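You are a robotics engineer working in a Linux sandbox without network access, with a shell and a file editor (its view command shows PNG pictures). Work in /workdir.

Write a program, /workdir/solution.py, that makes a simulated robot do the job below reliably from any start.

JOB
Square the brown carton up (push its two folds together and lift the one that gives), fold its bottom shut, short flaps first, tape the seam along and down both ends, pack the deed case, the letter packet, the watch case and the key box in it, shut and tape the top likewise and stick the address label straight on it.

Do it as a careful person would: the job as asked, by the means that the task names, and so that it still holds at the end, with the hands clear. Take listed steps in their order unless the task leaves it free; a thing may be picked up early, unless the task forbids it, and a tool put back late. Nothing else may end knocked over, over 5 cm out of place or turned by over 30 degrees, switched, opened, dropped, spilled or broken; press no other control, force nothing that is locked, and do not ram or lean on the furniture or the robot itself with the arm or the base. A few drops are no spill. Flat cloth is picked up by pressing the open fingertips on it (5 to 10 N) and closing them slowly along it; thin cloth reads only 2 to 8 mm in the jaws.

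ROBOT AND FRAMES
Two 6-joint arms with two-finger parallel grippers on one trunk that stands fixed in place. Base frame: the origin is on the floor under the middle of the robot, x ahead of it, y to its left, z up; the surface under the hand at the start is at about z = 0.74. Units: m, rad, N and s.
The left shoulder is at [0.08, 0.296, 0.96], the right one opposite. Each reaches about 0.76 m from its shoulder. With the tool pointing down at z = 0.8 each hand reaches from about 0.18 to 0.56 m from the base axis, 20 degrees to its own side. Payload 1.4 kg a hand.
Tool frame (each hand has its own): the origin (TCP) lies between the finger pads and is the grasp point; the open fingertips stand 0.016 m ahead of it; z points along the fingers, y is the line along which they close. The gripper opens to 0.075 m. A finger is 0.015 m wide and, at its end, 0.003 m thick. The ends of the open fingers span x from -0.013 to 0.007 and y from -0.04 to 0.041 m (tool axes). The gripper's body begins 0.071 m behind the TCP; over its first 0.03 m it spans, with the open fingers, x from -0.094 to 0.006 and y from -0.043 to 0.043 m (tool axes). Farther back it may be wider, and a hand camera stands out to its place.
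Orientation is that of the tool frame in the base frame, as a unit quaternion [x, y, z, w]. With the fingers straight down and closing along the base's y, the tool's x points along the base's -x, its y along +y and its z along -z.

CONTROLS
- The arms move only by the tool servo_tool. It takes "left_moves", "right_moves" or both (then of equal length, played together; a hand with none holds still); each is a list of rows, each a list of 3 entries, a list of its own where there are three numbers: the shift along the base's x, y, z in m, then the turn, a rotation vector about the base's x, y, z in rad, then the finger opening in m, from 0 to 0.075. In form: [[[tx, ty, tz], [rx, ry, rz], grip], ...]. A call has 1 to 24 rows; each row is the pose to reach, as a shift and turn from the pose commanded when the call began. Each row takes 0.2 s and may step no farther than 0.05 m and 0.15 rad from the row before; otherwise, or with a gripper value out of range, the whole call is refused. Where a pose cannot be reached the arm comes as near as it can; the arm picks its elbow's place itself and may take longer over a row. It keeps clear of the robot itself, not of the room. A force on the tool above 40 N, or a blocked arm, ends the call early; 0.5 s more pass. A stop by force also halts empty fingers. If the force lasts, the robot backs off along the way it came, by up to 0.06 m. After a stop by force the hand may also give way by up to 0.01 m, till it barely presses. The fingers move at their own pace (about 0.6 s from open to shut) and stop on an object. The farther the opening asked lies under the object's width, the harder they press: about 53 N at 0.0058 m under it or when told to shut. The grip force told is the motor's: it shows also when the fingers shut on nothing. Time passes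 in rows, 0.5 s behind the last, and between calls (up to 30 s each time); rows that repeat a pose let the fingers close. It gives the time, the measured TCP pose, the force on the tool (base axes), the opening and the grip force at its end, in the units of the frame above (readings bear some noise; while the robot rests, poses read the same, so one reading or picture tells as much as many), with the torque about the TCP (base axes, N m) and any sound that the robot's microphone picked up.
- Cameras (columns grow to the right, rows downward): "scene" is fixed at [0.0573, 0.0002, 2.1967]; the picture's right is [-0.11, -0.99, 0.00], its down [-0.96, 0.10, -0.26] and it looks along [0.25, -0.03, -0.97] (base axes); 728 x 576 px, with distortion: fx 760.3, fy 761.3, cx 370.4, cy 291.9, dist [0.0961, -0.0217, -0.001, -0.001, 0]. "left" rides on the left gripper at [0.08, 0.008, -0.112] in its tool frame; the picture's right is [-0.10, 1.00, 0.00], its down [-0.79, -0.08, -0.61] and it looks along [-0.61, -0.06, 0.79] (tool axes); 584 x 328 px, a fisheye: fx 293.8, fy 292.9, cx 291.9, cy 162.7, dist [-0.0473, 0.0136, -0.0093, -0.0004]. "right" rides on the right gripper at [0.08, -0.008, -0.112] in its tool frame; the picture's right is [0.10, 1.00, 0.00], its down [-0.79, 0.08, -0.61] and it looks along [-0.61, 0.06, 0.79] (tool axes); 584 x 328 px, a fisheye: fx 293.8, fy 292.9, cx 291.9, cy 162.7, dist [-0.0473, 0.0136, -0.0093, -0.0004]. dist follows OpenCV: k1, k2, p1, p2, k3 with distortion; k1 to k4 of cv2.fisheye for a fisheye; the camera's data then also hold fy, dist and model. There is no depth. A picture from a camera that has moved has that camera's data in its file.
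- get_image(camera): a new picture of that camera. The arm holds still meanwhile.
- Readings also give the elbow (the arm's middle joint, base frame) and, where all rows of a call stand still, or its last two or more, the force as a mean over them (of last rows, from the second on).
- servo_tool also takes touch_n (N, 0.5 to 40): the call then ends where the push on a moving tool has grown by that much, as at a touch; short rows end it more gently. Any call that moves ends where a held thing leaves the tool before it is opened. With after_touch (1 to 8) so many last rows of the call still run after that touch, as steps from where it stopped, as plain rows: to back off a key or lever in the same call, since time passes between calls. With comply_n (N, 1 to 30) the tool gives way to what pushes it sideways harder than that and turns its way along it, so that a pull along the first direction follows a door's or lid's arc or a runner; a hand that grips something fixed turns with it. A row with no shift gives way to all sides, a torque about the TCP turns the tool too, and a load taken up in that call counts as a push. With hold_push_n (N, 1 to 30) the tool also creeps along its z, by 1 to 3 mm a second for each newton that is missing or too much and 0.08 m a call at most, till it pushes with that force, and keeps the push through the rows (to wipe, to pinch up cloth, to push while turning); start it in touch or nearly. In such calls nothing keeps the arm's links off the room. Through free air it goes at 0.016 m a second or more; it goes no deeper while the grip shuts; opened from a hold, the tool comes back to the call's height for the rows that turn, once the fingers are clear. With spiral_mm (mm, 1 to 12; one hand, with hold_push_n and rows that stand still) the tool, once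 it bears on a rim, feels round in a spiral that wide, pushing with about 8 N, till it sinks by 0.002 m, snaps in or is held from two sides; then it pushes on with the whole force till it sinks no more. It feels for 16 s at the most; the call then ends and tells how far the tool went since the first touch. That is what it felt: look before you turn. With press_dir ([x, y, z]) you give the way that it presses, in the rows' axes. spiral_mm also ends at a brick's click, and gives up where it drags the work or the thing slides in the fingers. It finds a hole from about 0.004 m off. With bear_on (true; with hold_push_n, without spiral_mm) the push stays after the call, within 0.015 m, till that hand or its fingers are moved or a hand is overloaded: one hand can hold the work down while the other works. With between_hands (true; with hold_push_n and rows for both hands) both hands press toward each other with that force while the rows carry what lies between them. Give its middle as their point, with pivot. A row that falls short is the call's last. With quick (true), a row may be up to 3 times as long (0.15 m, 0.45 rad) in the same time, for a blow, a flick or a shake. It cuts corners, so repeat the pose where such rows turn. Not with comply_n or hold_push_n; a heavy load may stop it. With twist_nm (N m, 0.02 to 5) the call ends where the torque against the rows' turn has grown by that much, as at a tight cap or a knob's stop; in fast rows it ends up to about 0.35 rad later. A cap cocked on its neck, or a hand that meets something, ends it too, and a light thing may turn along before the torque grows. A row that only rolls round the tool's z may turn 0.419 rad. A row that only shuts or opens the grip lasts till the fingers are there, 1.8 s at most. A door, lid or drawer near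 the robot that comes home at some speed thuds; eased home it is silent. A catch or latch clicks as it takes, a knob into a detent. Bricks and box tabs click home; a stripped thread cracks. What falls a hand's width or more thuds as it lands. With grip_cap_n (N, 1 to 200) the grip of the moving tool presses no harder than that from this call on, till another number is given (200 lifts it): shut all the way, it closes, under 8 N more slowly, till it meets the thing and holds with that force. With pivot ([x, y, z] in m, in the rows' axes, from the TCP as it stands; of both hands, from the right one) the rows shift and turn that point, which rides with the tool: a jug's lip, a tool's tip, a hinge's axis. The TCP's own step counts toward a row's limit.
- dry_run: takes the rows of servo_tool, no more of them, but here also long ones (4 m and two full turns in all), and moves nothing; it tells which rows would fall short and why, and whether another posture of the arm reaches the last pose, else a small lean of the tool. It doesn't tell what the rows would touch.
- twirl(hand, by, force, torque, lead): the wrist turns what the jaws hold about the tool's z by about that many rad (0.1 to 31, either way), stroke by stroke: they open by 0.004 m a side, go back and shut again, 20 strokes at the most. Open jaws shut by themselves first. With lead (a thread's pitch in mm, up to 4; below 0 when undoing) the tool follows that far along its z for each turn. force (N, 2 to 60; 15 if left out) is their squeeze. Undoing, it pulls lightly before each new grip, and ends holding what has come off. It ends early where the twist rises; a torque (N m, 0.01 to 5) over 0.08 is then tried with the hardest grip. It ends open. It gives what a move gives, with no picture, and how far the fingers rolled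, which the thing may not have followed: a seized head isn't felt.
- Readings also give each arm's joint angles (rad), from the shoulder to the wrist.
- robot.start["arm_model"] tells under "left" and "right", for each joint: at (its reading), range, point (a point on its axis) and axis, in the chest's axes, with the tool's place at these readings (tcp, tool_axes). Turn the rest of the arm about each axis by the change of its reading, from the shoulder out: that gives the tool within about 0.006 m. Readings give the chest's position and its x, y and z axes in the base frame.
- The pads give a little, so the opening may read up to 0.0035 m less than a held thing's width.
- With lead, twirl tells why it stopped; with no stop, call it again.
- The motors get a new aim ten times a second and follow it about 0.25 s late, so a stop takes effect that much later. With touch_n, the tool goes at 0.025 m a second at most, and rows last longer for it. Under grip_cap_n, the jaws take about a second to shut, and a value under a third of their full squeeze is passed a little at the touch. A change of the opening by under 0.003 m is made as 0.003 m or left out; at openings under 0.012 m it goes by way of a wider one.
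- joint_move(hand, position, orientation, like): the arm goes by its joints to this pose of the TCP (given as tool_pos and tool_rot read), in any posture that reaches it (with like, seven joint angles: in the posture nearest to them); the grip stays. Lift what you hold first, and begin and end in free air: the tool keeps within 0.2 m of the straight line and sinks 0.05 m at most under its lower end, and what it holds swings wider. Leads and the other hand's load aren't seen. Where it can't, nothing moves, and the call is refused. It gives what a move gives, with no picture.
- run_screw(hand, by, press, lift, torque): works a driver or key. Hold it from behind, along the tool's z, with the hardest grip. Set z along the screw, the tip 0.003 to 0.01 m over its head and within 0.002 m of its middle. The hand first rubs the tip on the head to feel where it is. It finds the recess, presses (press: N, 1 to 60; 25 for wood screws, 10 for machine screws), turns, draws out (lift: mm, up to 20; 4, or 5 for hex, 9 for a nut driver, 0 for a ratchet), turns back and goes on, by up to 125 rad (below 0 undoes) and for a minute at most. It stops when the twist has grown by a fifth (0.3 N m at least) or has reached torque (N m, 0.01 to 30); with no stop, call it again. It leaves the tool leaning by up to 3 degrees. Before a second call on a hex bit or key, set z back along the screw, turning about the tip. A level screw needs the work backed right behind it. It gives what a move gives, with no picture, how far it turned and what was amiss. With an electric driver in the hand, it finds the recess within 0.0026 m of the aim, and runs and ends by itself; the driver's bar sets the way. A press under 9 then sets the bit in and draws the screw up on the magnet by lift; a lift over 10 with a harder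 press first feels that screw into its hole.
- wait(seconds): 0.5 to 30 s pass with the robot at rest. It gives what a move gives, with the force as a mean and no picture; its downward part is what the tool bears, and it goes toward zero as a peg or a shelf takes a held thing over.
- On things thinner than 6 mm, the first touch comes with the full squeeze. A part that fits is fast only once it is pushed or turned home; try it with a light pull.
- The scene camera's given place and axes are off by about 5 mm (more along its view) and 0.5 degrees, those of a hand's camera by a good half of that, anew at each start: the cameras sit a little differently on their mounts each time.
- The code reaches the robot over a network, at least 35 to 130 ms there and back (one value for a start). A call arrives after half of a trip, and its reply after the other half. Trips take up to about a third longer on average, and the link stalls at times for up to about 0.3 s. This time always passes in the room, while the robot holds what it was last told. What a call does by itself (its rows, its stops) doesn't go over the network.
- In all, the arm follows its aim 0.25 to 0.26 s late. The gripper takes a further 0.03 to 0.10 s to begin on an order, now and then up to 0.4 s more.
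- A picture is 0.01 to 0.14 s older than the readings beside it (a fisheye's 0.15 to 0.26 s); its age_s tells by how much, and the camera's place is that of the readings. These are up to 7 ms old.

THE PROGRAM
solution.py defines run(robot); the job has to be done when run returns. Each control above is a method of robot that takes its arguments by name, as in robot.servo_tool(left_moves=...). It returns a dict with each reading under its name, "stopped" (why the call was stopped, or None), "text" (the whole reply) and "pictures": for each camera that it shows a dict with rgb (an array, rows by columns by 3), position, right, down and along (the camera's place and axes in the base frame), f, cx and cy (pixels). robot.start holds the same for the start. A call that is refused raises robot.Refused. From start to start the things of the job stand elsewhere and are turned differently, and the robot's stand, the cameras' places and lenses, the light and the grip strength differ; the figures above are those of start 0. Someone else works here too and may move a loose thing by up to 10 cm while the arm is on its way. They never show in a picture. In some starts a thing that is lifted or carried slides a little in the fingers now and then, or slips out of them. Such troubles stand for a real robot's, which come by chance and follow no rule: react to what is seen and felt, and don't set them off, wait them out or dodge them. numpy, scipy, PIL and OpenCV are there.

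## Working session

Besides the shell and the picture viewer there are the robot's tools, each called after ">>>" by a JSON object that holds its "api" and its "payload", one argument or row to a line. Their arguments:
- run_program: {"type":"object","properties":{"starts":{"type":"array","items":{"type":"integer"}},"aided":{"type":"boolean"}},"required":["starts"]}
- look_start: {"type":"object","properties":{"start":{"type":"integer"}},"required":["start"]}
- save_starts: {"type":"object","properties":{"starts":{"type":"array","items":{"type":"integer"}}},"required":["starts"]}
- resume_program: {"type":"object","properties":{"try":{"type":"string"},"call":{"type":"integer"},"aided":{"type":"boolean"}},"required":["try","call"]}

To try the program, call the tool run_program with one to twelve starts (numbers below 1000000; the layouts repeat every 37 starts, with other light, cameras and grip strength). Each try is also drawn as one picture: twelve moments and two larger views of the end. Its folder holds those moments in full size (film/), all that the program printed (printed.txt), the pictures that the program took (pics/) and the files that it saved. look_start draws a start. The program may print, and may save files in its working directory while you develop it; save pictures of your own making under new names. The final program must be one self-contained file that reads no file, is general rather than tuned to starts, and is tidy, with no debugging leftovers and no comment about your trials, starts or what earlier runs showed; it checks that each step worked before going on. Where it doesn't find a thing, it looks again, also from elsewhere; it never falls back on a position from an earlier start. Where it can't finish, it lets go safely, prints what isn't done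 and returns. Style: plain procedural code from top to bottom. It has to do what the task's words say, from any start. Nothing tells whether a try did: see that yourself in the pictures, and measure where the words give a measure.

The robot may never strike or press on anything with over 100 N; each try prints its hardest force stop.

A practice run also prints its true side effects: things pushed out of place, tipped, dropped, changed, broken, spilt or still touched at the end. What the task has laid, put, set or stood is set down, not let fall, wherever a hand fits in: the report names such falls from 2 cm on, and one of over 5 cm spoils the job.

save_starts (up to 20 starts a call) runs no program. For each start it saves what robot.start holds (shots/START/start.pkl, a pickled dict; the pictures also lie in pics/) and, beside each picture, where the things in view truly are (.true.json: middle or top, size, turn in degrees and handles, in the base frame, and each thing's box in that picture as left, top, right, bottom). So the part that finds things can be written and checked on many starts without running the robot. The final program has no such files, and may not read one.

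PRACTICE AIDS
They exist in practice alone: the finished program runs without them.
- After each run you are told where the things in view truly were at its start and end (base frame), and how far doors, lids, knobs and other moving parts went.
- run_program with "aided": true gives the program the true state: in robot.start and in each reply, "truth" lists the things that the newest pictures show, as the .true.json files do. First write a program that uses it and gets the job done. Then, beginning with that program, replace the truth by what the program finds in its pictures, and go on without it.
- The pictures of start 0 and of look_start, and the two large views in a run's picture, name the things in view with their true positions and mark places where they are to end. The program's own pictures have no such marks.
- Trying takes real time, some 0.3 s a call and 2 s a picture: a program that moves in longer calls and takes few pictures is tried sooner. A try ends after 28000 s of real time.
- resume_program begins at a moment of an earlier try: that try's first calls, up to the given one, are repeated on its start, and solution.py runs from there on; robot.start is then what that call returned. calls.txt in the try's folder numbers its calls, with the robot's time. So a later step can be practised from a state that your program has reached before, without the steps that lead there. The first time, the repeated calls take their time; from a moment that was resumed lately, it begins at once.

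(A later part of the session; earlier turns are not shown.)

```bash
cd /workdir; cat dev/src/d_things.py
```

```text
# ---------------------------------------------------------------- the things on the table

def both_ends(points):
    return np.array([(s * x, y, z) for s in (-1, 1) for x, y, z in points])


def lying(angle):
    """The corners of the carton that lies on its front wall, its end walls risen by an angle.
    x runs along the tube from that wall's middle, y toward the left fold."""
    over, up, card = 0.16 * np.cos(angle), 0.16 * np.sin(angle), 0.004 * np.sin(angle)
    return both_ends([(0.13, 0.118 + card, 0.0003), (0.13, 0.118 + card, 0.0069), (0.13, 0.12 + card - over, 0.0071 + up),
                      (0.13, -0.117 - card - over, 0.0071 + up), (0.13, -0.117 - card - over, 0.0005 + up),
                      (0.13, -0.12 - card, 0.0003)])


# The flat carton's flaps differ in length, so each side also has a finer shape of its own.
FLAT = lying(0.035)
FLAT_LEFT = both_ends([(0.1306, 0.1184, 0.0003), (0.1306, 0.1184, 0.0033), (0.1264, 0.1184, 0.0069),
                       (0.1306, -0.3, 0.0003), (0.1306, -0.3, 0.0033), (0.1264, -0.3, 0.0222)])
FLAT_RIGHT = both_ends([(0.1306, -0.2772, 0.0127), (0.1306, -0.2772, 0.0095), (0.1264, -0.2772, 0.0061),
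                        (0.1306, 0.2, 0.0127), (0.1306, 0.2, 0.0095), (0.1264, 0.2, -0.0114)])
GOODS = {"deed case": ((0.16, 0.036, 0.036), "wine"), "letter packet": ((0.112, 0.054, 0.024), "pink"),
         "watch case": ((0.075, 0.052, 0.032), "blue"), "key box": ((0.07, 0.045, 0.026), "green")}
FEEDER = np.array([0.12, 0.118, 0.075])


def standing(size):
    return box_corners(np.array(size) / 2) + [0, 0, size[2] / 2]


LABEL = np.array([0.114, 0.076])
ROLL = np.array([(0.033 + 0.055 * np.cos(a), 0.007 + 0.055 * np.sin(a), z) for a in np.arange(20) * np.pi / 10 for z in (0.008, 0.057)])
HANDLE = standing([0.128, 0.022, 0.03]) + [-0.088, -0.017, 0.014]


def box_round(body, spot):
    return placed((body.max(0) + body.min(0)) / 2, spot), yawed(spot[2]), np.ptp(body, axis=0) / 2


def note(name, spot, *bodies):
    """Remembers where a thing stands, and the boxes round its bodies that the arms keep off."""
    THINGS[name] = {"spot": np.array(spot, float), "body": bodies[0], "boxes": [box_round(body, spot) for body in bodies]}


def spot_of(name):
    return THINGS[name]["spot"].copy()


def rectangle_round(points):
    """Middle, direction of the long side, length and width of the least rectangle round points."""
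    (x, y), (a, b), degrees = cv2.minAreaRect((points[:, :2] * 1000).astype(np.float32))
    return np.array([x / 1000, y / 1000, wrap(np.radians(degrees + (a < b) * 90), np.pi)]), max(a, b) / 1000, min(a, b) / 1000


def flat_outline(view):
    patches = blobs(view, grown(mask_of(view, "card"), -1), TABLE + 0.01, join=4)
    if not patches or patches[0][0] < 0.01:
        return None, np.zeros((0, 3))
    return patches[0][1], outline(view, grown(patches[0][2], 1), level=0.2)


def find_lying_carton(view):
    """Notes the carton that is not yet squared, and tells by what angle its end walls have risen."""
    points, rays = flat_outline(view)
    if len(rays) < 80:
        raise Trouble("the carton is not to be found")
    (x, y, turn), _, _ = rectangle_round(points)
    starts = [[*(yawed(t) @ [0, 0.08, 0] + [x, y, 0])[:2], t] for t in (wrap(turn + np.pi / 2, np.pi), 0.0)]
    fits = {angle: fit_on_table([(view, rays)], [lying(angle)], starts) for angle in (0.035, 0.2, 0.35, 0.5, 0.65)}
    angle = max(fits, key=lambda angle: fits[angle][1] + 0.1 * (angle < 0.1))
    if fits[angle][1] < 0.45:
        raise Trouble("the carton is not to be made out")
    note("carton", fits[angle][0], lying(angle))
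    return angle


def tube(height, angle=np.pi / 2):
    """The corners of the upright carton whose end walls stand at an angle to its long walls."""
    return standing([0.166, 0.246, height]) @ [[np.sin(angle), -np.cos(angle), 0], Y, Z]


def near(view, rays, point, radius):
    """Which rays pass within a radius of a point."""
    place, axes = camera_pose(view)
    way = (point - place) @ axes
    return (np.linalg.norm(np.cross(rays, way), axis=-1) < radius) & (rays @ way > 0)


def find_carton(body, cameras=("scene",), views=(), angles=()):
    """Fits the squared carton to new pictures and notes it. With angles, body is a function of the
    walls' angle, and the one that fits is returned."""
    spot, shape = THINGS["carton"]["spot"], body if angles else lambda angle: body
    middle = placed(shape(np.pi / 2).mean(0), spot)
    outlines, starts = [], [spot]
    for view in [*views, *map(look, cameras)]:
        card = grown(grown(mask_of(view, "card"), -2), 2) & near(view, view["rays"], middle, 0.29)
        rays = outline(view, card, level=0.2)
        if len(rays) > 30:
            outlines.append((view, rays))
            if view["camera"] == "scene":
                starts.append(spot + (np.median(on_level(view, view["rays"][card], middle[2]), axis=0) - middle))
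    if not outlines:
        return None
    poses = [camera_pose(view) for view, _ in outlines]
    fits = [fit_outlines(outlines, lambda n: [(pose, placed(shape(n[3]), n)) for pose in poses], [*start, angle],
                         [0.02, 0.02, 0.2, 0.2]) for start in starts for angle in angles or [np.pi / 2]]
    shares = [(abs(np.concatenate(fit[1])) < 2).mean() for fit in fits]
    numbers, _, doubt = fits[np.round(shares, 1).argmax()]
    STATE["fit"] = max(shares), doubt, [len(rays) for _, rays in outlines]
    if max(shares) < 0.5 or (doubt[:3] > [0.003, 0.003, 0.03]).any():
        return None
    note("carton", numbers[:3], shape(numbers[3]))
    return numbers[3]


def locate_carton(body, angles=(), free=HANDS):
    """Finds the squared carton; if need be with the free hands out of the way, or through their cameras."""
    found = find_carton(body, angles=angles)
    if found is None:
        park(free)
        found = find_carton(body, angles=angles)
    if found is None:
        middle = placed(0.08 * Z, THINGS["carton"]["spot"])
        views = [look_from(hand, [(x, 0.3 * SIDE[hand], 1.1) for x in (0.3, 0.25, 0.35)], middle) for hand in free]
        found = find_carton(body, views=[view for view in views if view], angles=angles)
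    if found is None:
        raise Trouble("the carton is not to be seen as it should stand")
    return found


def expect_carton():
    """Makes sure that the carton has not been moved while the hands came to it."""
    before = THINGS["carton"]
    find_carton(before["body"])
    if apart(spot_of("carton"), before["spot"]) > 0.018:
        raise Trouble("the carton has been moved")
    THINGS["carton"] = before


def top_of(height):
    """The middle and the axes of the upright carton at a height."""
    spot = THINGS["carton"]["spot"]
    return placed(height * Z, spot), yawed(wrap(spot[2], np.pi))


def good_outline(view, name):
    """The outline of one of the goods in a view, with a first guess at its spot; None if it does not show."""
    size, colour = GOODS[name]
    own = mask_of(view, colour)
    for _, points, patch in blobs(view, own & grown(grown(own, -1), 3), TABLE + size[2], join=3 if view["camera"] == "scene" else 6):
        spot, length, width = rectangle_round(points)
        if 0.55 * size[0] < length < size[0] + 0.07 and 0.6 * size[2] < width < size[1] + 0.06:
            if colour == "pink":
                patch = ~grown(mask_of(view, "table"), 2) & near(view, view["rays"], points.mean(0), 0.065)
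            return (view, outline(view, grown(patch, 1), level=0.1 if colour == "pink" else 0.14)), spot
    return None


def find_good(name, views):
    """Notes one of the goods that lies flat or, after a fall, on its side or end."""
    found = [seen for seen in (good_outline(view, name) for view in views) if seen and len(seen[0][1]) > 30]
    if not found:
        return False
    starts, fits = [found[0][1] + [0, 0, turn] for turn in (0, 0.8, 1.57, -0.8)], []
    for order in ([0, 1, 2], [0, 2, 1], [1, 2, 0]):
        body = standing(np.array(GOODS[name][0])[order])
        spot, share = fit_on_table([seen for seen, _ in found], [body] * len(found), starts, (0.02, 0.02, 0.6))
        fits.append((share - 0.2 * (np.ptp(body[:, 2]) != size_of(name)[2]), spot, body))
    share, spot, body = max(fits, key=lambda fit: fit[0])
    STATE["fit"] = share
    if share < (0.42 if name == "letter packet" else 0.6):
        return False
    note(name, spot, body)
    STATE["size", name] = np.ptp(body, axis=0)
    return True


def size_of(name):
    """Length, width and height of one of the goods as it was last seen to rest."""
    return STATE.get(("size", name), GOODS[name][0])


def note_gun(spot):
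    note("gun", spot, ROLL, HANDLE, standing([0.07, 0.05, 0.06]) + [0.12, -0.037, 0])


def gun_outlines(view):
    """The outlines of the tape gun's roll and handle in a view, with a first guess at its spot."""
    red, tape = grown(mask_of(view, "red"), -1), mask_of(view, "tape")
    for _, hub, disc in blobs(view, red, TABLE + 0.055, join=1):
        if tape[grown(disc, 7) & ~grown(disc, 4)].mean() < 0.4:
            continue
        hub = hub.mean(0)
        for _, grip, patch in blobs(view, red & near(view, view["rays"], hub, 0.21), TABLE + 0.045, join=1, overhang=0.2):
            grip = grip.mean(0)
            if 0.08 < np.linalg.norm(hub - grip) < 0.17:
                turn = np.arctan2(hub[1] - grip[1], hub[0] - grip[0]) - 0.195
                spot = np.r_[(hub - yawed(turn) @ ROLL.mean(0))[:2], turn]
                roll = grown(tape, -1) & near(view, view["rays"], placed(ROLL.mean(0), spot), 0.07)
                redness, blueness, light = cv2.split(view["colour"])
                behind = (redness < 0.45) & (blueness > -0.25) & (light > -0.7)
                return [(view, outline(view, grown(roll, 1), behind, 0.38, -blueness)),
                        (view, outline(view, grown(patch, 1), behind, 0.58, redness))], spot
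    return None


def find_gun(views):
    found = [seen for seen in map(gun_outlines, views) if seen and min(len(rays) for _, rays in seen[0]) > 15]
    if not found:
        return False
    spot, share = fit_on_table([one for both, _ in found for one in both], [ROLL, HANDLE] * len(found), [found[0][1]], (0.02, 0.02, 0.2))
    STATE["fit"] = share
    if share > 0.5:
        note_gun(spot)
    return share > 0.5


def label_outline(view):
    pale = (view["colour"][..., 2] > 0.15) & (view["colour"][..., 0] > 0.1) & (abs(view["colour"][..., 1]) < 0.17)
    dark = mask_of(view, "dark")
    for _, points, patch in blobs(view, pale & grown(grown(pale, -1), 2), TABLE + FEEDER[2], join=2):
        spot, length, width = rectangle_round(points)
        whole = cv2.fillConvexPoly(np.zeros(patch.shape, np.uint8), cv2.convexHull(cv2.findNonZero(patch.astype(np.uint8))), 1) > 0
        if abs(length - 0.114) < 0.02 and abs(width - 0.076) < 0.015 and dark[grown(whole, 5) & ~grown(whole, 2)].mean() > 0.25:
            light = np.where(grown(whole, -1), 9, np.exp(view["colour"][..., 2]))
            level = (np.percentile(np.exp(view["colour"][patch, 2]), 75) + np.where(grown(dark, 3), np.median(light[dark]), 1)) / 2
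            return (view, outline(view, whole, ~whole, level, np.minimum(light, 2 * level))), spot
    return None


def find_label(views):
    found = [seen for seen in map(label_outline, views) if seen]
    if not found:
        return False
    body = standing([*LABEL, 0.0002]) + FEEDER * Z
    spot, share = fit_on_table([seen for seen, _ in found], [body] * len(found), [found[0][1]], (0.02, 0.02, 0.2))
    STATE["fit"] = share
    if share > 0.6:
        note("feeder", spot, standing(FEEDER) + 0.026 * X, body)
    return share > 0.6


def find(name, views):
    return find_good(name, views) if name in GOODS else {"gun": find_gun, "feeder": find_label}[name](views)


def locate(name, free=HANDS):
    """Looks for a thing from above, then with the free hands out of the way, then through their cameras."""
    if find(name, [look("scene")]):
        return
    park(free)
    if find(name, [look("scene")]):
        return
    places = [(x, y * SIDE[hand]) for hand in free for x, y in ((0.3, 0.5), (0.45, 0.55), (0.65, 0.4), (0.65, 0.15), (0.35, 0.25))]
    if name in THINGS:
        places = [placed(-0.05 * X * (name == "gun"), spot_of(name))[:2]] + sorted(places, key=lambda place: -place[1] * spot_of(name)[1])
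    for x, y in places:
        hand, target = HANDS[int(y < 0)], np.array([x, y, TABLE])
        view = hand in free and look_from(hand, [(out, y, 1.07) for out in (0.8 * x, 0.4, 0.33)], target, raised=0.05)
        if view and find(name, [view]):
            return
    raise Trouble("the %s is not to be found" % name)


def expect(hand, name):
    """Has a close look at a thing, notes it anew and makes sure that it has not been moved."""
    pause()
    before = spot_of(name)
    if not find(name, [look(hand)]) and not find(name, [look("scene")]):
        raise Trouble("the %s is gone" % name)
    spot = THINGS[name]["spot"]
    spot[2] = before[2] + wrap(spot[2] - before[2], 2 * np.pi if name == "gun" else np.pi)
    if apart(spot, before) > 0.025:
        raise Trouble("the %s has been moved" % name)


def find_table(view):
    ground = on_level(view, view["rays"][grown(mask_of(view, "table"), -3)], TABLE)
    STATE["table edges"] = np.percentile(ground[within_table(ground) > 0, :2], [0.2, 99.8], axis=0) + [[-0.008], [0.008]]


def find_poster(view):
    """Notes the board with the instructions, which leans back from its foot."""
    behind = on_level(view, view["rays"], TABLE)[..., 0] > 0.5
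    for area, points, _ in blobs(view, grown(mask_of(view, "white"), -1) & behind, TABLE, join=1)[:1]:
        if area > 0.03:
            ys = np.linspace(*np.percentile(points[:, 1], [0.5, 99.5]), 40)
            xs = np.array([points[abs(points[:, 1] - y) < 0.006, 0].min(initial=2) for y in ys])
            slope, x = siegelslopes(xs, ys)
            y = np.percentile(ys[abs(xs - x - slope * ys) < 0.008], [0, 100]).mean()
            foot = np.array([x + slope * y, y, -np.arctan(slope)])
            axes = yawed(foot[2]) @ rot(0.6 * Y)
            board = placed(0 * Z, foot) + axes @ [0.025, 0, 0.15], axes, np.array([0.03, 0.23, 0.17])
            THINGS["poster"] = {"spot": foot, "boxes": [board]}


def mount_by_fingers(views):
    """How far a hand's camera sits off its given place, by where the open fingertips show in all its views."""
    corners = np.array([[0.0048, -0.0387, 0.016], [0.0048, 0.0387, 0.016]])
    light = np.max([view["colour"][..., 2] for view in views], axis=0)
    tool, (place, axes) = views[0]["tool"], views[0]["given"]
    eye, rays = (place - tool[0]) @ tool[1], views[0]["rays"] @ (axes.T @ tool[1])
    points, seen = eye + rays * (TIP[2] - eye[2]) / np.maximum(rays[..., 2:], 0.01), []
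    for corner in corners:
        window = (abs(points - corner) < 0.018).all(-1)
        finger = points[window & (light < np.percentile(light[window], 60) - 0.3)]
        if len(finger) < 20:
            raise Trouble("the fingers do not show")
        seen.append(finger[finger[:, 0] > finger[:, 0].max() - 0.0012].mean(0))
    return corners.mean(0) - eye - (np.mean(seen, axis=0) - eye) * np.ptp(corners[:, 1]) / (seen[1] - seen[0])[1]


def calibrate():
    """Learns the errors of the joints' readings and of the cameras' mounts from views of the flat carton."""
    set_opening(HANDS, OPEN)
    park()
    find_lying_carton(look("scene"))
    views = []
    for hand in HANDS:
        s = SIDE[hand]
        for eye, twist in (((0.3, 0.3, 1.05), 0), ((0.45, 0.25, 1.0), 1.2), ((0.5, 0.08, 1.0), 1.5), ((0.36, 0.02, 1.0), 0),
                           ((0.24, 0.05, 0.98), -1.3), ((0.3, 0.2, 1.12), -1.3), ((0.22, 0.25, 0.98), 0)):
            middle = placed(np.array([0, -0.08, 0]), THINGS["carton"]["spot"])
            eye = np.array(eye) * [1, s, 1]
            views.append(look_from(hand, [eye, eye + 0.04 * Z, eye + [-0.04, 0.04 * s, 0.04]], middle, twist=twist * s))
        park([hand])
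    views.append(look("scene"))
    outlines = [(view, flat_outline(view)[1]) for view in views if view]
    outlines = [(view, rays) for view, rays in outlines if len(rays) > 50]
    bodies = [FLAT] * len(outlines)
    parts = {"scene": slice(3, 9), "left": slice(9, 24), "right": slice(24, 39)}
    arm_spread = [0.011, 0.009, 0.009, 0.02, 0.03, 0.011] + [0.002] * 3 + [0.0007] * 3 + [0.004] * 3
    spread = [0.05, 0.05, 0.1] + [0.005] * 3 + [0.007] * 3 + arm_spread * 2
    start = np.r_[THINGS["carton"]["spot"], np.zeros(36)]
    for hand in HANDS:
        own = [view for view in views if view and view["camera"] == hand]
        if len(own) < 5:
            raise Trouble("there is no room to view the carton")
        start[parts[hand]][9:12] = mount_by_fingers(own)

    def model(numbers):
        return [(camera_pose(view, numbers[parts[view["camera"]]]), placed(body, numbers))
                for (view, _), body in zip(outlines, bodies)]

    numbers = fit_outlines(outlines, model, start, spread)[0]
    sides = []
    for view, rays in outlines:
        place, axes = camera_pose(view, numbers[parts[view["camera"]]])
        ways = rays @ axes.T
        ground = place + ways * (TABLE + 0.006 - place[2]) / np.minimum(ways[:, 2:], -1e-3)
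        x, y, _ = ((ground - placed(np.zeros(3), numbers)) @ yawed(numbers[2])).T
        sides += [((view, rays[side & (abs(x) > 0.06)]), body) for side, body in ((y > -0.03, FLAT_LEFT), (y < -0.13, FLAT_RIGHT))]
    outlines, bodies = zip(*[side for side in sides if len(side[0][1]) > 5])
    numbers, misses, _ = fit_outlines(outlines, model, start, spread)
    good = [view["camera"] for (view, _), miss in zip(outlines, misses) if (abs(miss) < 1.5).mean() > 0.7]
    if min(good.count(hand) for hand in HANDS) < 9:
        raise Trouble("the views of the carton do not agree")
    STATE["scene mount"] = numbers[parts["scene"]]
    for hand in HANDS:
        ARM[hand].update(zip(("offset", "shift", "mount"), np.split(numbers[parts[hand]], [6, 9])))
        ARM[hand]["aim"] = true_pose(hand)
    note("carton", numbers[:3], FLAT)


def survey():
    park()
    view = look("scene")
    find_table(view)
    find_poster(view)
    find_lying_carton(view)
    for name in [name for name in (*GOODS, "gun", "feeder") if not find(name, [view])]:
        locate(name)
```

```bash
cd /workdir; cat dev/src/e_carton.py dev/src/f_flaps.py
```

```text
# ---------------------------------------------------------------- squaring and turning the carton

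HALF = np.array([0.051, 0.123, 0.083])
SLACK = 0.75
ONE_END_SHUT, BOTH_ENDS_SHUT = 0.1836, 0.1052


def folds_held(spot, force, angle=0.035, lean=0.7, gap=0.0, above=0.0):
    """Both hands' shut fingers in the folds, when the end walls have risen by an angle."""
    axes, wall = yawed(spot[2]), np.array([0, -np.cos(angle), np.sin(angle)])
    points = {"left": (0.12 + gap) * Y, "right": 0.161 * wall - (0.118 + gap) * Y}
    pushes = {"left": -(force * np.cos(angle) + np.sin(angle)) * Y, "right": -force * wall + np.sin(angle) * Y}
    leans = {"left": -np.interp(angle, [0.9, 1.5], [0.25, 0.6]), "right": lean}
    return {hand: tip_pose(placed(points[hand] + (0.0025 + above + ARM[hand]["felt"]) * Z, spot),
                           axes @ rot(leans[hand] * X) @ DOWN, axes @ pushes[hand]) for hand in HANDS}


def raise_walls():
    """Pushes the lying carton's folds together and lifts the right one till the end walls stand upright."""
    spot = spot_of("carton")
    set_opening(HANDS, 0)
    travel(folds_held(spot, 0, gap=0.016, above=0.05))
    expect_carton()
    risen = find_carton(lying, ("scene", "right"), angles=(0.035, 0.3, 0.6))
    risen, spot = risen if risen and risen > 0.08 else 0.035, spot_of("carton")
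    feel_table(folds_held(spot, 0, 0, gap=0.016, above=-0.0015))
    move(together([folds_held(spot, 0, risen, gap=0.016, above=0.005), folds_held(spot, 0, risen, gap=0.005)]), 0.006)
    angles = np.r_[[risen] * 6, np.linspace(risen, risen + 0.165, 5)[1:], np.linspace(risen + 0.165, np.pi / 2, 16)[1:]]
    forces = np.interp(angles + 2 * risen, [0.27, 0.36, 0.67], [16, 12, 6]) * np.minimum(1, np.arange(1, 26) / 6)
    play(together([folds_held(spot, force, angle) for force, angle in zip(forces, angles)]))
    move({"left": [folds_held(spot, 0, np.pi / 2, gap=gap, above=above)["left"][:2]
                   for gap, above in ((0.013, 0.006), (0.025, 0.06), (0.07, 0.14))]}, 0.02)
    if not find_carton(lying(np.pi / 2)) or apart(spot_of("carton"), spot) > 0.025:
        raise Trouble("the carton's walls have not risen")


def rearing(start, end, up, depth=0.035):
    """The left jaws on the back wall's bottom flap, while the carton sags and rears up on its far end from spot to spot."""
    share = np.interp(up, [0.5, np.pi / 2], [0, 1])
    wall = yawed(np.interp(up, [0, 0.5], [0, SLACK - np.pi / 2])) @ X
    foot = (1 - share) * placed(0.131 * X, start) + share * placed(-0.083 * wall, end) + 0.02 * np.sin(np.pi * share ** 2) * Z
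    carton, flap = (yawed(start[2] + share * (end[2] - start[2])) @ rot([0, a - np.pi / 2, 0]) for a in (up, max(up, 0.6)))
    edge = foot + carton @ (0.16 * wall + [0.003, 0, 0.262])
    return on_flap("left", (edge - flap @ [0.08, 0, 0.08], flap), X, tilt=0.7, reach=0.08 - depth, aside=0.015 - 0.6 * start[1])


def stand_up():
    """Takes the carton by a flap, while the right hand still holds its walls up, and stands it bottom up."""
    start, end = spot_of("carton"), np.array([0.4, -0.03, 0.6])
    set_opening(["left"], 0.06)
    travel({"left": rearing(start, end, 0, -0.025)})
    move({"left": [rearing(start, end, 0)]}, 0.015)
    set_opening(["left"], 0.03)
    leaving = [folds_held(start, 0, 1.5 - 4 * gap, 0.7 - 2 * gap, gap, 0.6 * gap)["right"] for gap in (0.005, 0.05)]
    move({"right": leaving + [tip_pose(placed(np.array([0, -0.3, 0.2]), start), rot(-0.4 * Y) @ rot(0.5 * X) @ DOWN)],
          "left": [rearing(start, end, up) for up in (0.03, 0.2, 0.45)]}, 0.02, jaws={"left": 0})
    pinch(["left"])
    move({"left": [rearing(start, end, up) for up in np.linspace(0.6, np.pi / 2, 10)]}, 0.015, 0.08)
    note("carton", end, open_tube(SLACK))
    set_opening(["left"], 0.05)
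    move({"left": [shifted(rearing(start, end, np.pi / 2, -0.03), 0.05 * Y - 0.03 * X)]})


def open_tube(angle):
    return tube(0.262, angle)


def dragging(hand, start, end, point, tilt, roll=0.0):
    """Poses in which the fingertips press on a point of a thing and draw it from one spot to another."""
    middle, way = placed(point, (start + end) / 2), placed(point, end) - placed(point, start)
    heading = heading_of(hand, middle) - (start[2] + end[2]) / 2

    def at(spot, above, push=(0, 0, 0)):
        tip = placed(point + (above + 0.007 * np.sin(tilt)) * Z, spot)
        return tip_pose(tip, yawed(spot[2] + heading) @ rot([0, -tilt, 0]) @ DOWN @ yawed(roll), push)

    pull = 2 * way / (np.linalg.norm(way) + 0.01) - 6 * Z
    return ([at(start, 0.05), at(start, 0.004), at(start, 0, -6 * Z)] + [at(spot, 0, pull) for spot in np.linspace(start, end, 4)]
            + [at(end, 0, -6 * Z), at(end, 0.004), at(end, 0.05)])


def drag(ways, opening=0.03):
    set_opening(ways, opening)
    travel({hand: way[0] for hand, way in ways.items()})
    move(ways, 0.012, 0.08)


def slide_flat(goal):
    """Draws the lying carton to a spot."""
    points = {"left": np.array([0, 0.06, 0.007]), "right": np.array([0, -0.17, 0.01])}
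    for _ in range(4):
        park()
        risen, start = find_lying_carton(look("scene")), spot_of("carton")
        if apart(start, goal) < (0.017 if risen < 0.3 else 0.04):
            return
        drag({hand: max((dragging(hand, start, goal, points[hand] + x * X, tilt) for tilt in (0, 0.3, 0.55) for x in (-0.04, 0.04)),
                        key=lambda way: min(0.02, room(hand, way, 0.03))) for hand in HANDS})
    raise Trouble("the flat carton did not slide")


def fingertip_way(hand, frames, half, force, stance):
    """A hand's poses as it comes to a wall, bears on it through some frames (middle, axes) and leaves it."""
    s, (lean, tilt) = SIDE[hand], stance
    tool = rot([0, -tilt, 0]) @ rot([-s * lean, 0, 0]) @ DOWN @ yawed(-s * 0.1)

    def at(frame, push, gap=0.0, above=0.0):
        out = s * frame[1][:, 1]
        return tip_pose(frame[0] + out * (half + 0.003 + gap) + above * Z, frame[1] @ tool, -push * out)

    first, last = frames[0], frames[-1]
    return ([at(first, 0, 0.03, 0.04), at(first, 0, 0.015), at(first, 0), at(first, 3)] + [at(frame, force) for frame in frames]
            + [at(last, 0), at(last, 0, 0.015), at(last, 0, 0.03, 0.04)])


def carry_carton(ways, end, body):
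    """Takes the carton between both hands' shut fingers, by the roomiest of each hand's ways, to a spot."""
    ways = {hand: max(some, key=lambda way: min(0.015, room(hand, way[::2] + way[-1:], 0))) for hand, some in ways.items()}
    set_opening(HANDS, 0)
    travel({hand: ways[hand][0] for hand in HANDS})
    expect_carton()
    move(ways, 0.01, 0.07)
    note("carton", end, body)
    locate_carton(body)


def tipping(start, end, heights, toward):
    """Ways for a quarter turn of the carton away from the robot. Its middle has these heights before and after,
    and it is held so far toward the robot that its own weight turns it too."""
    def at(share, above=0.0):
        spot, angle = start + (end - start) * share, share * np.pi / 2
        up = heights[0] * np.cos(angle) + (heights[1] + toward) * np.sin(angle) + above
        return placed(np.array([-toward * np.cos(angle), 0, up]), spot), yawed(spot[2]) @ rot(0.5 * share * Y)

    frames = [at(0)] + [at(share, 0.025) for share in np.linspace(0, 1, 7)] + [at(1)]
    return {hand: [fingertip_way(hand, frames, HALF[1], 5.5, (0.5, 0.45))] for hand in HANDS}


def turning(start, end, height):
    """Ways for sliding the upright carton from one spot to another."""
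    quarters = round((start[2] + end[2]) / np.pi)
    frames = [(placed(height * Z, spot), yawed(spot[2] - quarters * np.pi / 2)) for spot in np.linspace(start, end, 7)]
    stances = list(itertools.product((0.55, 0.3), (0.85, 1.05, 0.5, 1.2, 0.1)))
    return {hand: [fingertip_way(hand, frames, HALF[1 + quarters % 2], 8, stance) for stance in stances] for hand in HANDS}


def turn_to(goal, height):
    """Slides and turns the shut carton to a spot, stroke by stroke."""
    locate_carton(tube(height))
    for _ in range(7):
        start = spot_of("carton")
        rest = goal[2] - start[2]
        if abs(rest) < 0.1 and np.linalg.norm(goal[:2] - start[:2]) < 0.02:
            return
        stroke = 1.05 - wrap(np.sign(rest) * start[2] + 0.25, np.pi / 2)
        end = goal if abs(rest) < stroke else np.array([STATE["turning x"], goal[1], start[2] + np.sign(rest) * stroke])
        carry_carton(turning(start, end, height - 0.025), end, tube(height))
    raise Trouble("the carton did not turn")


def tape_on_end(x, z):
    """Whether the right hand's camera sees tape at this place of the end wall on its side."""
    middle, axes = top_of(z)
    target = middle + axes @ [x, -HALF[1], 0]
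    view = look_from("right", [target + [back, -0.16, up] for up in (0.13, 0.18, 0.23) for back in (0, -0.05, -0.1)], target)
    return bool(view) and share_of(view, "tape", target, axes @ rot([np.pi / 2, 0, 0]), 0.012) > 0.5


def tip_once(before, after, end, heights, toward, tape):
    """Gives the carton a quarter turn, from one body to another, after which its tape has to show at a place."""
    locate_carton(before)
    start = spot_of("carton")
    start[2] = wrap(start[2], np.pi)
    carry_carton(tipping(start, end, heights, toward), end, after)
    if not tape_on_end(*tape):
        raise Trouble("the carton did not tip over")


def turn_over():
    upright, on_its_side = tube(ONE_END_SHUT), standing([ONE_END_SHUT, 0.246, 0.166]) - 0.0392 * X
    work = STATE["work spot"]
    roomy = work + max(0, 0.405 - work[0]) * (X - 1.5 * Y)
    persist(turn_to, roomy + round(spot_of("carton")[2] / np.pi) * np.pi * Z, ONE_END_SHUT)
    persist(tip_once, upright, on_its_side, roomy, (0.131, 0.083), 0.05, (0.03, 0.083))
    persist(tip_once, on_its_side, upright, work, (0.083, 0.0526), 0.033, (0, 0.023))


# ---------------------------------------------------------------- folding the flaps
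# A rim is (middle, axes) of the carton's upper opening: x across it, away from the robot, y along it, z up.
# A flap is named by the direction in which its wall faces.

CARD = 0.0032


def on_flap(hand, rim, side, fold=0.0, lean=0.0, tilt=0.3, opening=CARD, force=0.0, reach=0.05, aside=0.015):
    """The outer finger's tip on the outer face of a flap that is folded in by an angle. The tool leans
    outward across the hinge, and is tilted along it toward its camera's side."""
    camera = -X if side[1] else SIDE[hand] * Y
    along, face = Z * np.cos(fold) - side * np.sin(fold), side * np.cos(fold) + Z * np.sin(fold)
    point = side * [0.08, 0.12, 0] - 0.004 * abs(side[1]) * Z + aside * camera + reach * along + CARD * face
    leaning = rot(lean * np.cross(Z, side))
    axes = leaning @ axes_from(-Z * np.cos(tilt) - camera * np.sin(tilt), camera)
    return tip_pose(rim[0] + rim[1] @ (point - leaning @ side * opening / 2), rim[1] @ axes, rim[1] @ face * -force)


def astride_short_flaps(rim, angle, **options):
    """Both hands astride the short flaps, when the end walls stand at an angle to the long walls."""
    axes = rim[1] @ yawed(angle - np.pi / 2)
    return {hand: on_flap(hand, (rim[0] + 0.12 * s * (rim[1] - axes)[:, 1], axes), s * Y, **options)
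            for hand, s in SIDE.items()}


def on_far_flap(rim, fold, aside=0.093, tilt=1.3):
    """The right jaws round the far long flap, from its end."""
    return on_flap("right", rim, X, fold, -fold, tilt, aside=aside)


def against_near_flap(rim, fold, opening, force=0.0, gap=0.0):
    """The side of the left hand's farther fingertip on the near long flap."""
    pose = on_flap("left", rim, -X, fold, 0.1 + 0.13 * fold, 1.0, -opening, force, 0.062, 0.02)
    return shifted(pose, 0.004 * Z - rim[1] @ X * (gap + 0.005 * np.cos(fold)), pose[2])


def astride_seam(rim, push, above=0.0, back=0.0):
    """The left fingertips on the shut flaps, one on either side of the seam."""
    return tip_pose(rim[0] + rim[1] @ [0, 0.075 + back, above + 0.002], rim[1] @ axes_from(rot(-0.6 * X) @ -Z, Y), rim[1] @ push)


def braced(hand, poses):
    """One hand's poses, while the other hand stays and pushes back as hard."""
    other = other_hand(hand)
    stay = shifted(ARM[other]["aim"], 0, *ARM[other]["aim"][2:])
    return {hand: poses, other: [shifted(stay, 0, stay[2] * Z - pose[2] * [1, 1, 0]) for pose in poses]}


def lag_of(hand):
    """How far the point that bears on the work stays behind its aim, in the direction of its push."""
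    aim, true = ARM[hand]["aim"], true_pose(hand)
    return (aim[0] - true[0] + (aim[1] - true[1]) @ ARM[hand]["point"]) @ unit(aim[2])


def push_flap(hand, pose_at, stages, force):
    """Pushes a flap through stages (fold, opening), harder where the finger lags. Tells the force that it took."""
    for start, end in zip(stages, stages[1:]):
        steps = np.linspace(start, end, 2 + int(10 * (end[0] - start[0])))[1:]
        play(braced(hand, [pose_at(*step, force) for step in steps]), {hand: end[1]})
        while end != stages[-1] and lag_of(hand) > 0.004:
            force += 0.5 + 150 * lag_of(hand)
            if force > 20:
                raise Trouble("a flap does not fold")
            play(braced(hand, [pose_at(*end, force)]))
    return force


def fold_short_flap(hand, rim, end, aside):
    """Bends the flap in between the jaws, opens them and pushes it on with the outer finger."""
    def pose_at(fold, opening, force):
        return on_flap(hand, rim, SIDE[hand] * Y, fold, np.interp(fold, [0.3, 0.75, 1.57, 2, 3.1], [-0.3, 0, 0.2, 0, -0.25]),
                       np.interp(fold, [0.3, 1.1], [0.3, 0.1]), opening, force + np.interp(fold, [2.5, 3.1], [0, 2]),
                       np.interp(fold, [0.3, 0.6, 1.3, 2.4], [0.05, 0.064, 0.064, 0.042]), aside)

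    move({hand: [on_flap(hand, rim, SIDE[hand] * Y, fold, -fold, aside=aside) for fold in np.linspace(0, 0.3, 4)]}, 0.015)
    push_flap(hand, pose_at, [(0.3, 0.014), (0.6, 0.03), (0.9, 0.04), (end, 0.04)], 4.5)


def fold_short_flaps(rim):
    """The right flap is creased far enough to stay down; the left one is held till the far long flap traps it."""
    fold_short_flap("right", rim, 3.15, 0.015)
    pause(2)
    play(braced("right", [on_flap("right", rim, -Y, fold, 0.3 - 0.17 * fold, 0.1, 0.04, 0, 0.045) for fold in np.linspace(3, 0.5, 10)]))
    move({"right": [on_flap("right", rim, -Y, 0, 0.3, 0.3, 0.04, reach=0.1),
                    shifted(on_flap("right", rim, -Y, 0, 0.5, 0.3, 0.04, reach=0.08), -0.08 * Y)],
          "left": [on_flap("left", rim, Y)]})
    travel({"right": on_far_flap(rim, 0, 0.145, 1.15)})
    move({"right": [on_far_flap(rim, 0)]}, 0.012)
    pinch(["right"])
    set_opening(["left"], 0.014)
    fold_short_flap("left", rim, 1.65, 0.045)
    play({"right": [on_far_flap(rim, fold) for fold in np.linspace(0, 0.75, 9)]})
    move({"left": [on_flap("left", rim, Y, 1.2, 0.3, 0.1, 0.04, 0, 0.065, 0.045),
                   shifted(on_flap("left", rim, Y, 0, 0.5, 0.2, 0.04, reach=0.07, aside=0.04), 0.08 * Y)]})


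def fold_long_flaps(rim):
    """Folds the near flap against the hold on the far one, then that one too. The left hand ends holding both down."""
    folds = [fold for fold in np.arange(0.85, 1.36, 0.05) if reach_margin("right", on_far_flap(rim, fold)) > 0.02] or [0.75]
    play({"right": [on_far_flap(rim, fold) for fold in np.linspace(0.75, folds[-1], 6)]})
    set_opening(["left"], 0)
    travel({"left": against_near_flap(rim, 0, 0, gap=0.04)})
    move({"left": [against_near_flap(rim, 0, 0)]}, 0.01)
    ARM["right"]["point"] = TIP + 0.1 * Z
    force = push_flap("left", partial(against_near_flap, rim), [(0, 0), (0.3, 0.013), (0.55, 0.025)], 6)
    play({"right": [shifted(on_far_flap(rim, fold), 0, ARM["right"]["aim"][2]) for fold in np.linspace(folds[-1], 0.7, 6)]})
    force = push_flap("left", partial(against_near_flap, rim), [(0.55, 0.025), (0.9, 0.04), (1.57, OPEN)], force)
    carry_nothing("right")
    pushing = [shifted(pose, 0.004 * Z, pose[2]) for t in np.linspace(0, 1, 12)
               for pose in [on_flap("right", rim, X, 0.5 + 1.07 * t, 0, 1.0, 0.05, force * t, 0.06, 0.05)]]
    move({"right": [on_far_flap(rim, 0.55), pushing[0]]}, 0.01, jaws={"right": 0.05})
    play(braced("right", pushing))
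    STATE["holding push"] = -(2 * force + 2) * Z
    move({"left": [shifted(against_near_flap(rim, 1.57, OPEN), up * Z) for up in (0, 0.02)],
          "right": [shifted(pushing[-1], 0, -1.7 * force * Z)]}, 0.01)
    move({"left": [astride_seam(rim, 0 * Z, 0.025)]}, 0.015, jaws={"left": 0.05})
    move({"left": [astride_seam(rim, 0 * Z), astride_seam(rim, -force * Z)]}, 0.01)
    move({"right": [shifted(pushing[-1], by) for by in (0.01 * Z, 0.05 * Z - 0.08 * Y)],
          "left": [astride_seam(rim, STATE["holding push"])]}, 0.01)


def pinch(hands):
    set_opening(hands, 0)
    if not all(0.0012 < opening_of(hand) < 0.008 for hand in hands):
        raise Trouble("a flap is not between the fingers")


def take_short_flaps(height, angle):
    rim = top_of(height)
    set_opening(HANDS, 0.05)
    travel(astride_short_flaps(rim, angle, reach=0.1, tilt=0.5))
    expect_carton()
    move(together([astride_short_flaps(rim, angle)]), 0.015)
    pinch(HANDS)


def bring_square(height, angle):
    """Takes the carton by its short flaps to the work spot, and its walls a little past square and back."""
    take_short_flaps(height, angle)
    start, end = spot_of("carton"), STATE["work spot"]
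    stages = [*np.linspace([*start[:2], wrap(start[2], np.pi), angle], [*end, 1.57 + 0.25 * (1.57 - angle)], 6),
              [*end, 1.57 + 0.08 * (1.57 - angle)]]
    move(together([astride_short_flaps((placed(height * Z, stage), yawed(stage[2])), stage[3]) for stage in stages]), 0.01, 0.06)
    note("carton", end, tube(height + 0.08))


def square_up():
    """Opens the carton and stands it up, unless it is seen to stand already, and brings its walls square."""
    park()
    if THINGS["carton"]["body"][:, 2].max() < 0.2 or not find_carton(open_tube, angles=(0.6, 1.0, 1.4)):
        slide_flat(STATE["opening spot"])
        raise_walls()
        stand_up()
    bring_square(0.182, locate_carton(open_tube, (0.6, 1.0, 1.4)))


def shut(height):
    """Folds the flaps of the carton that is held by the short ones, and keeps the left hand on them."""
    rim = top_of(height - CARD / 2)
    fold_short_flaps(rim)
    fold_long_flaps(rim)


def shut_top():
    persist(lambda: bring_square(BOTH_ENDS_SHUT - CARD / 2, locate_carton(tube(ONE_END_SHUT))))
    shut(BOTH_ENDS_SHUT)
```

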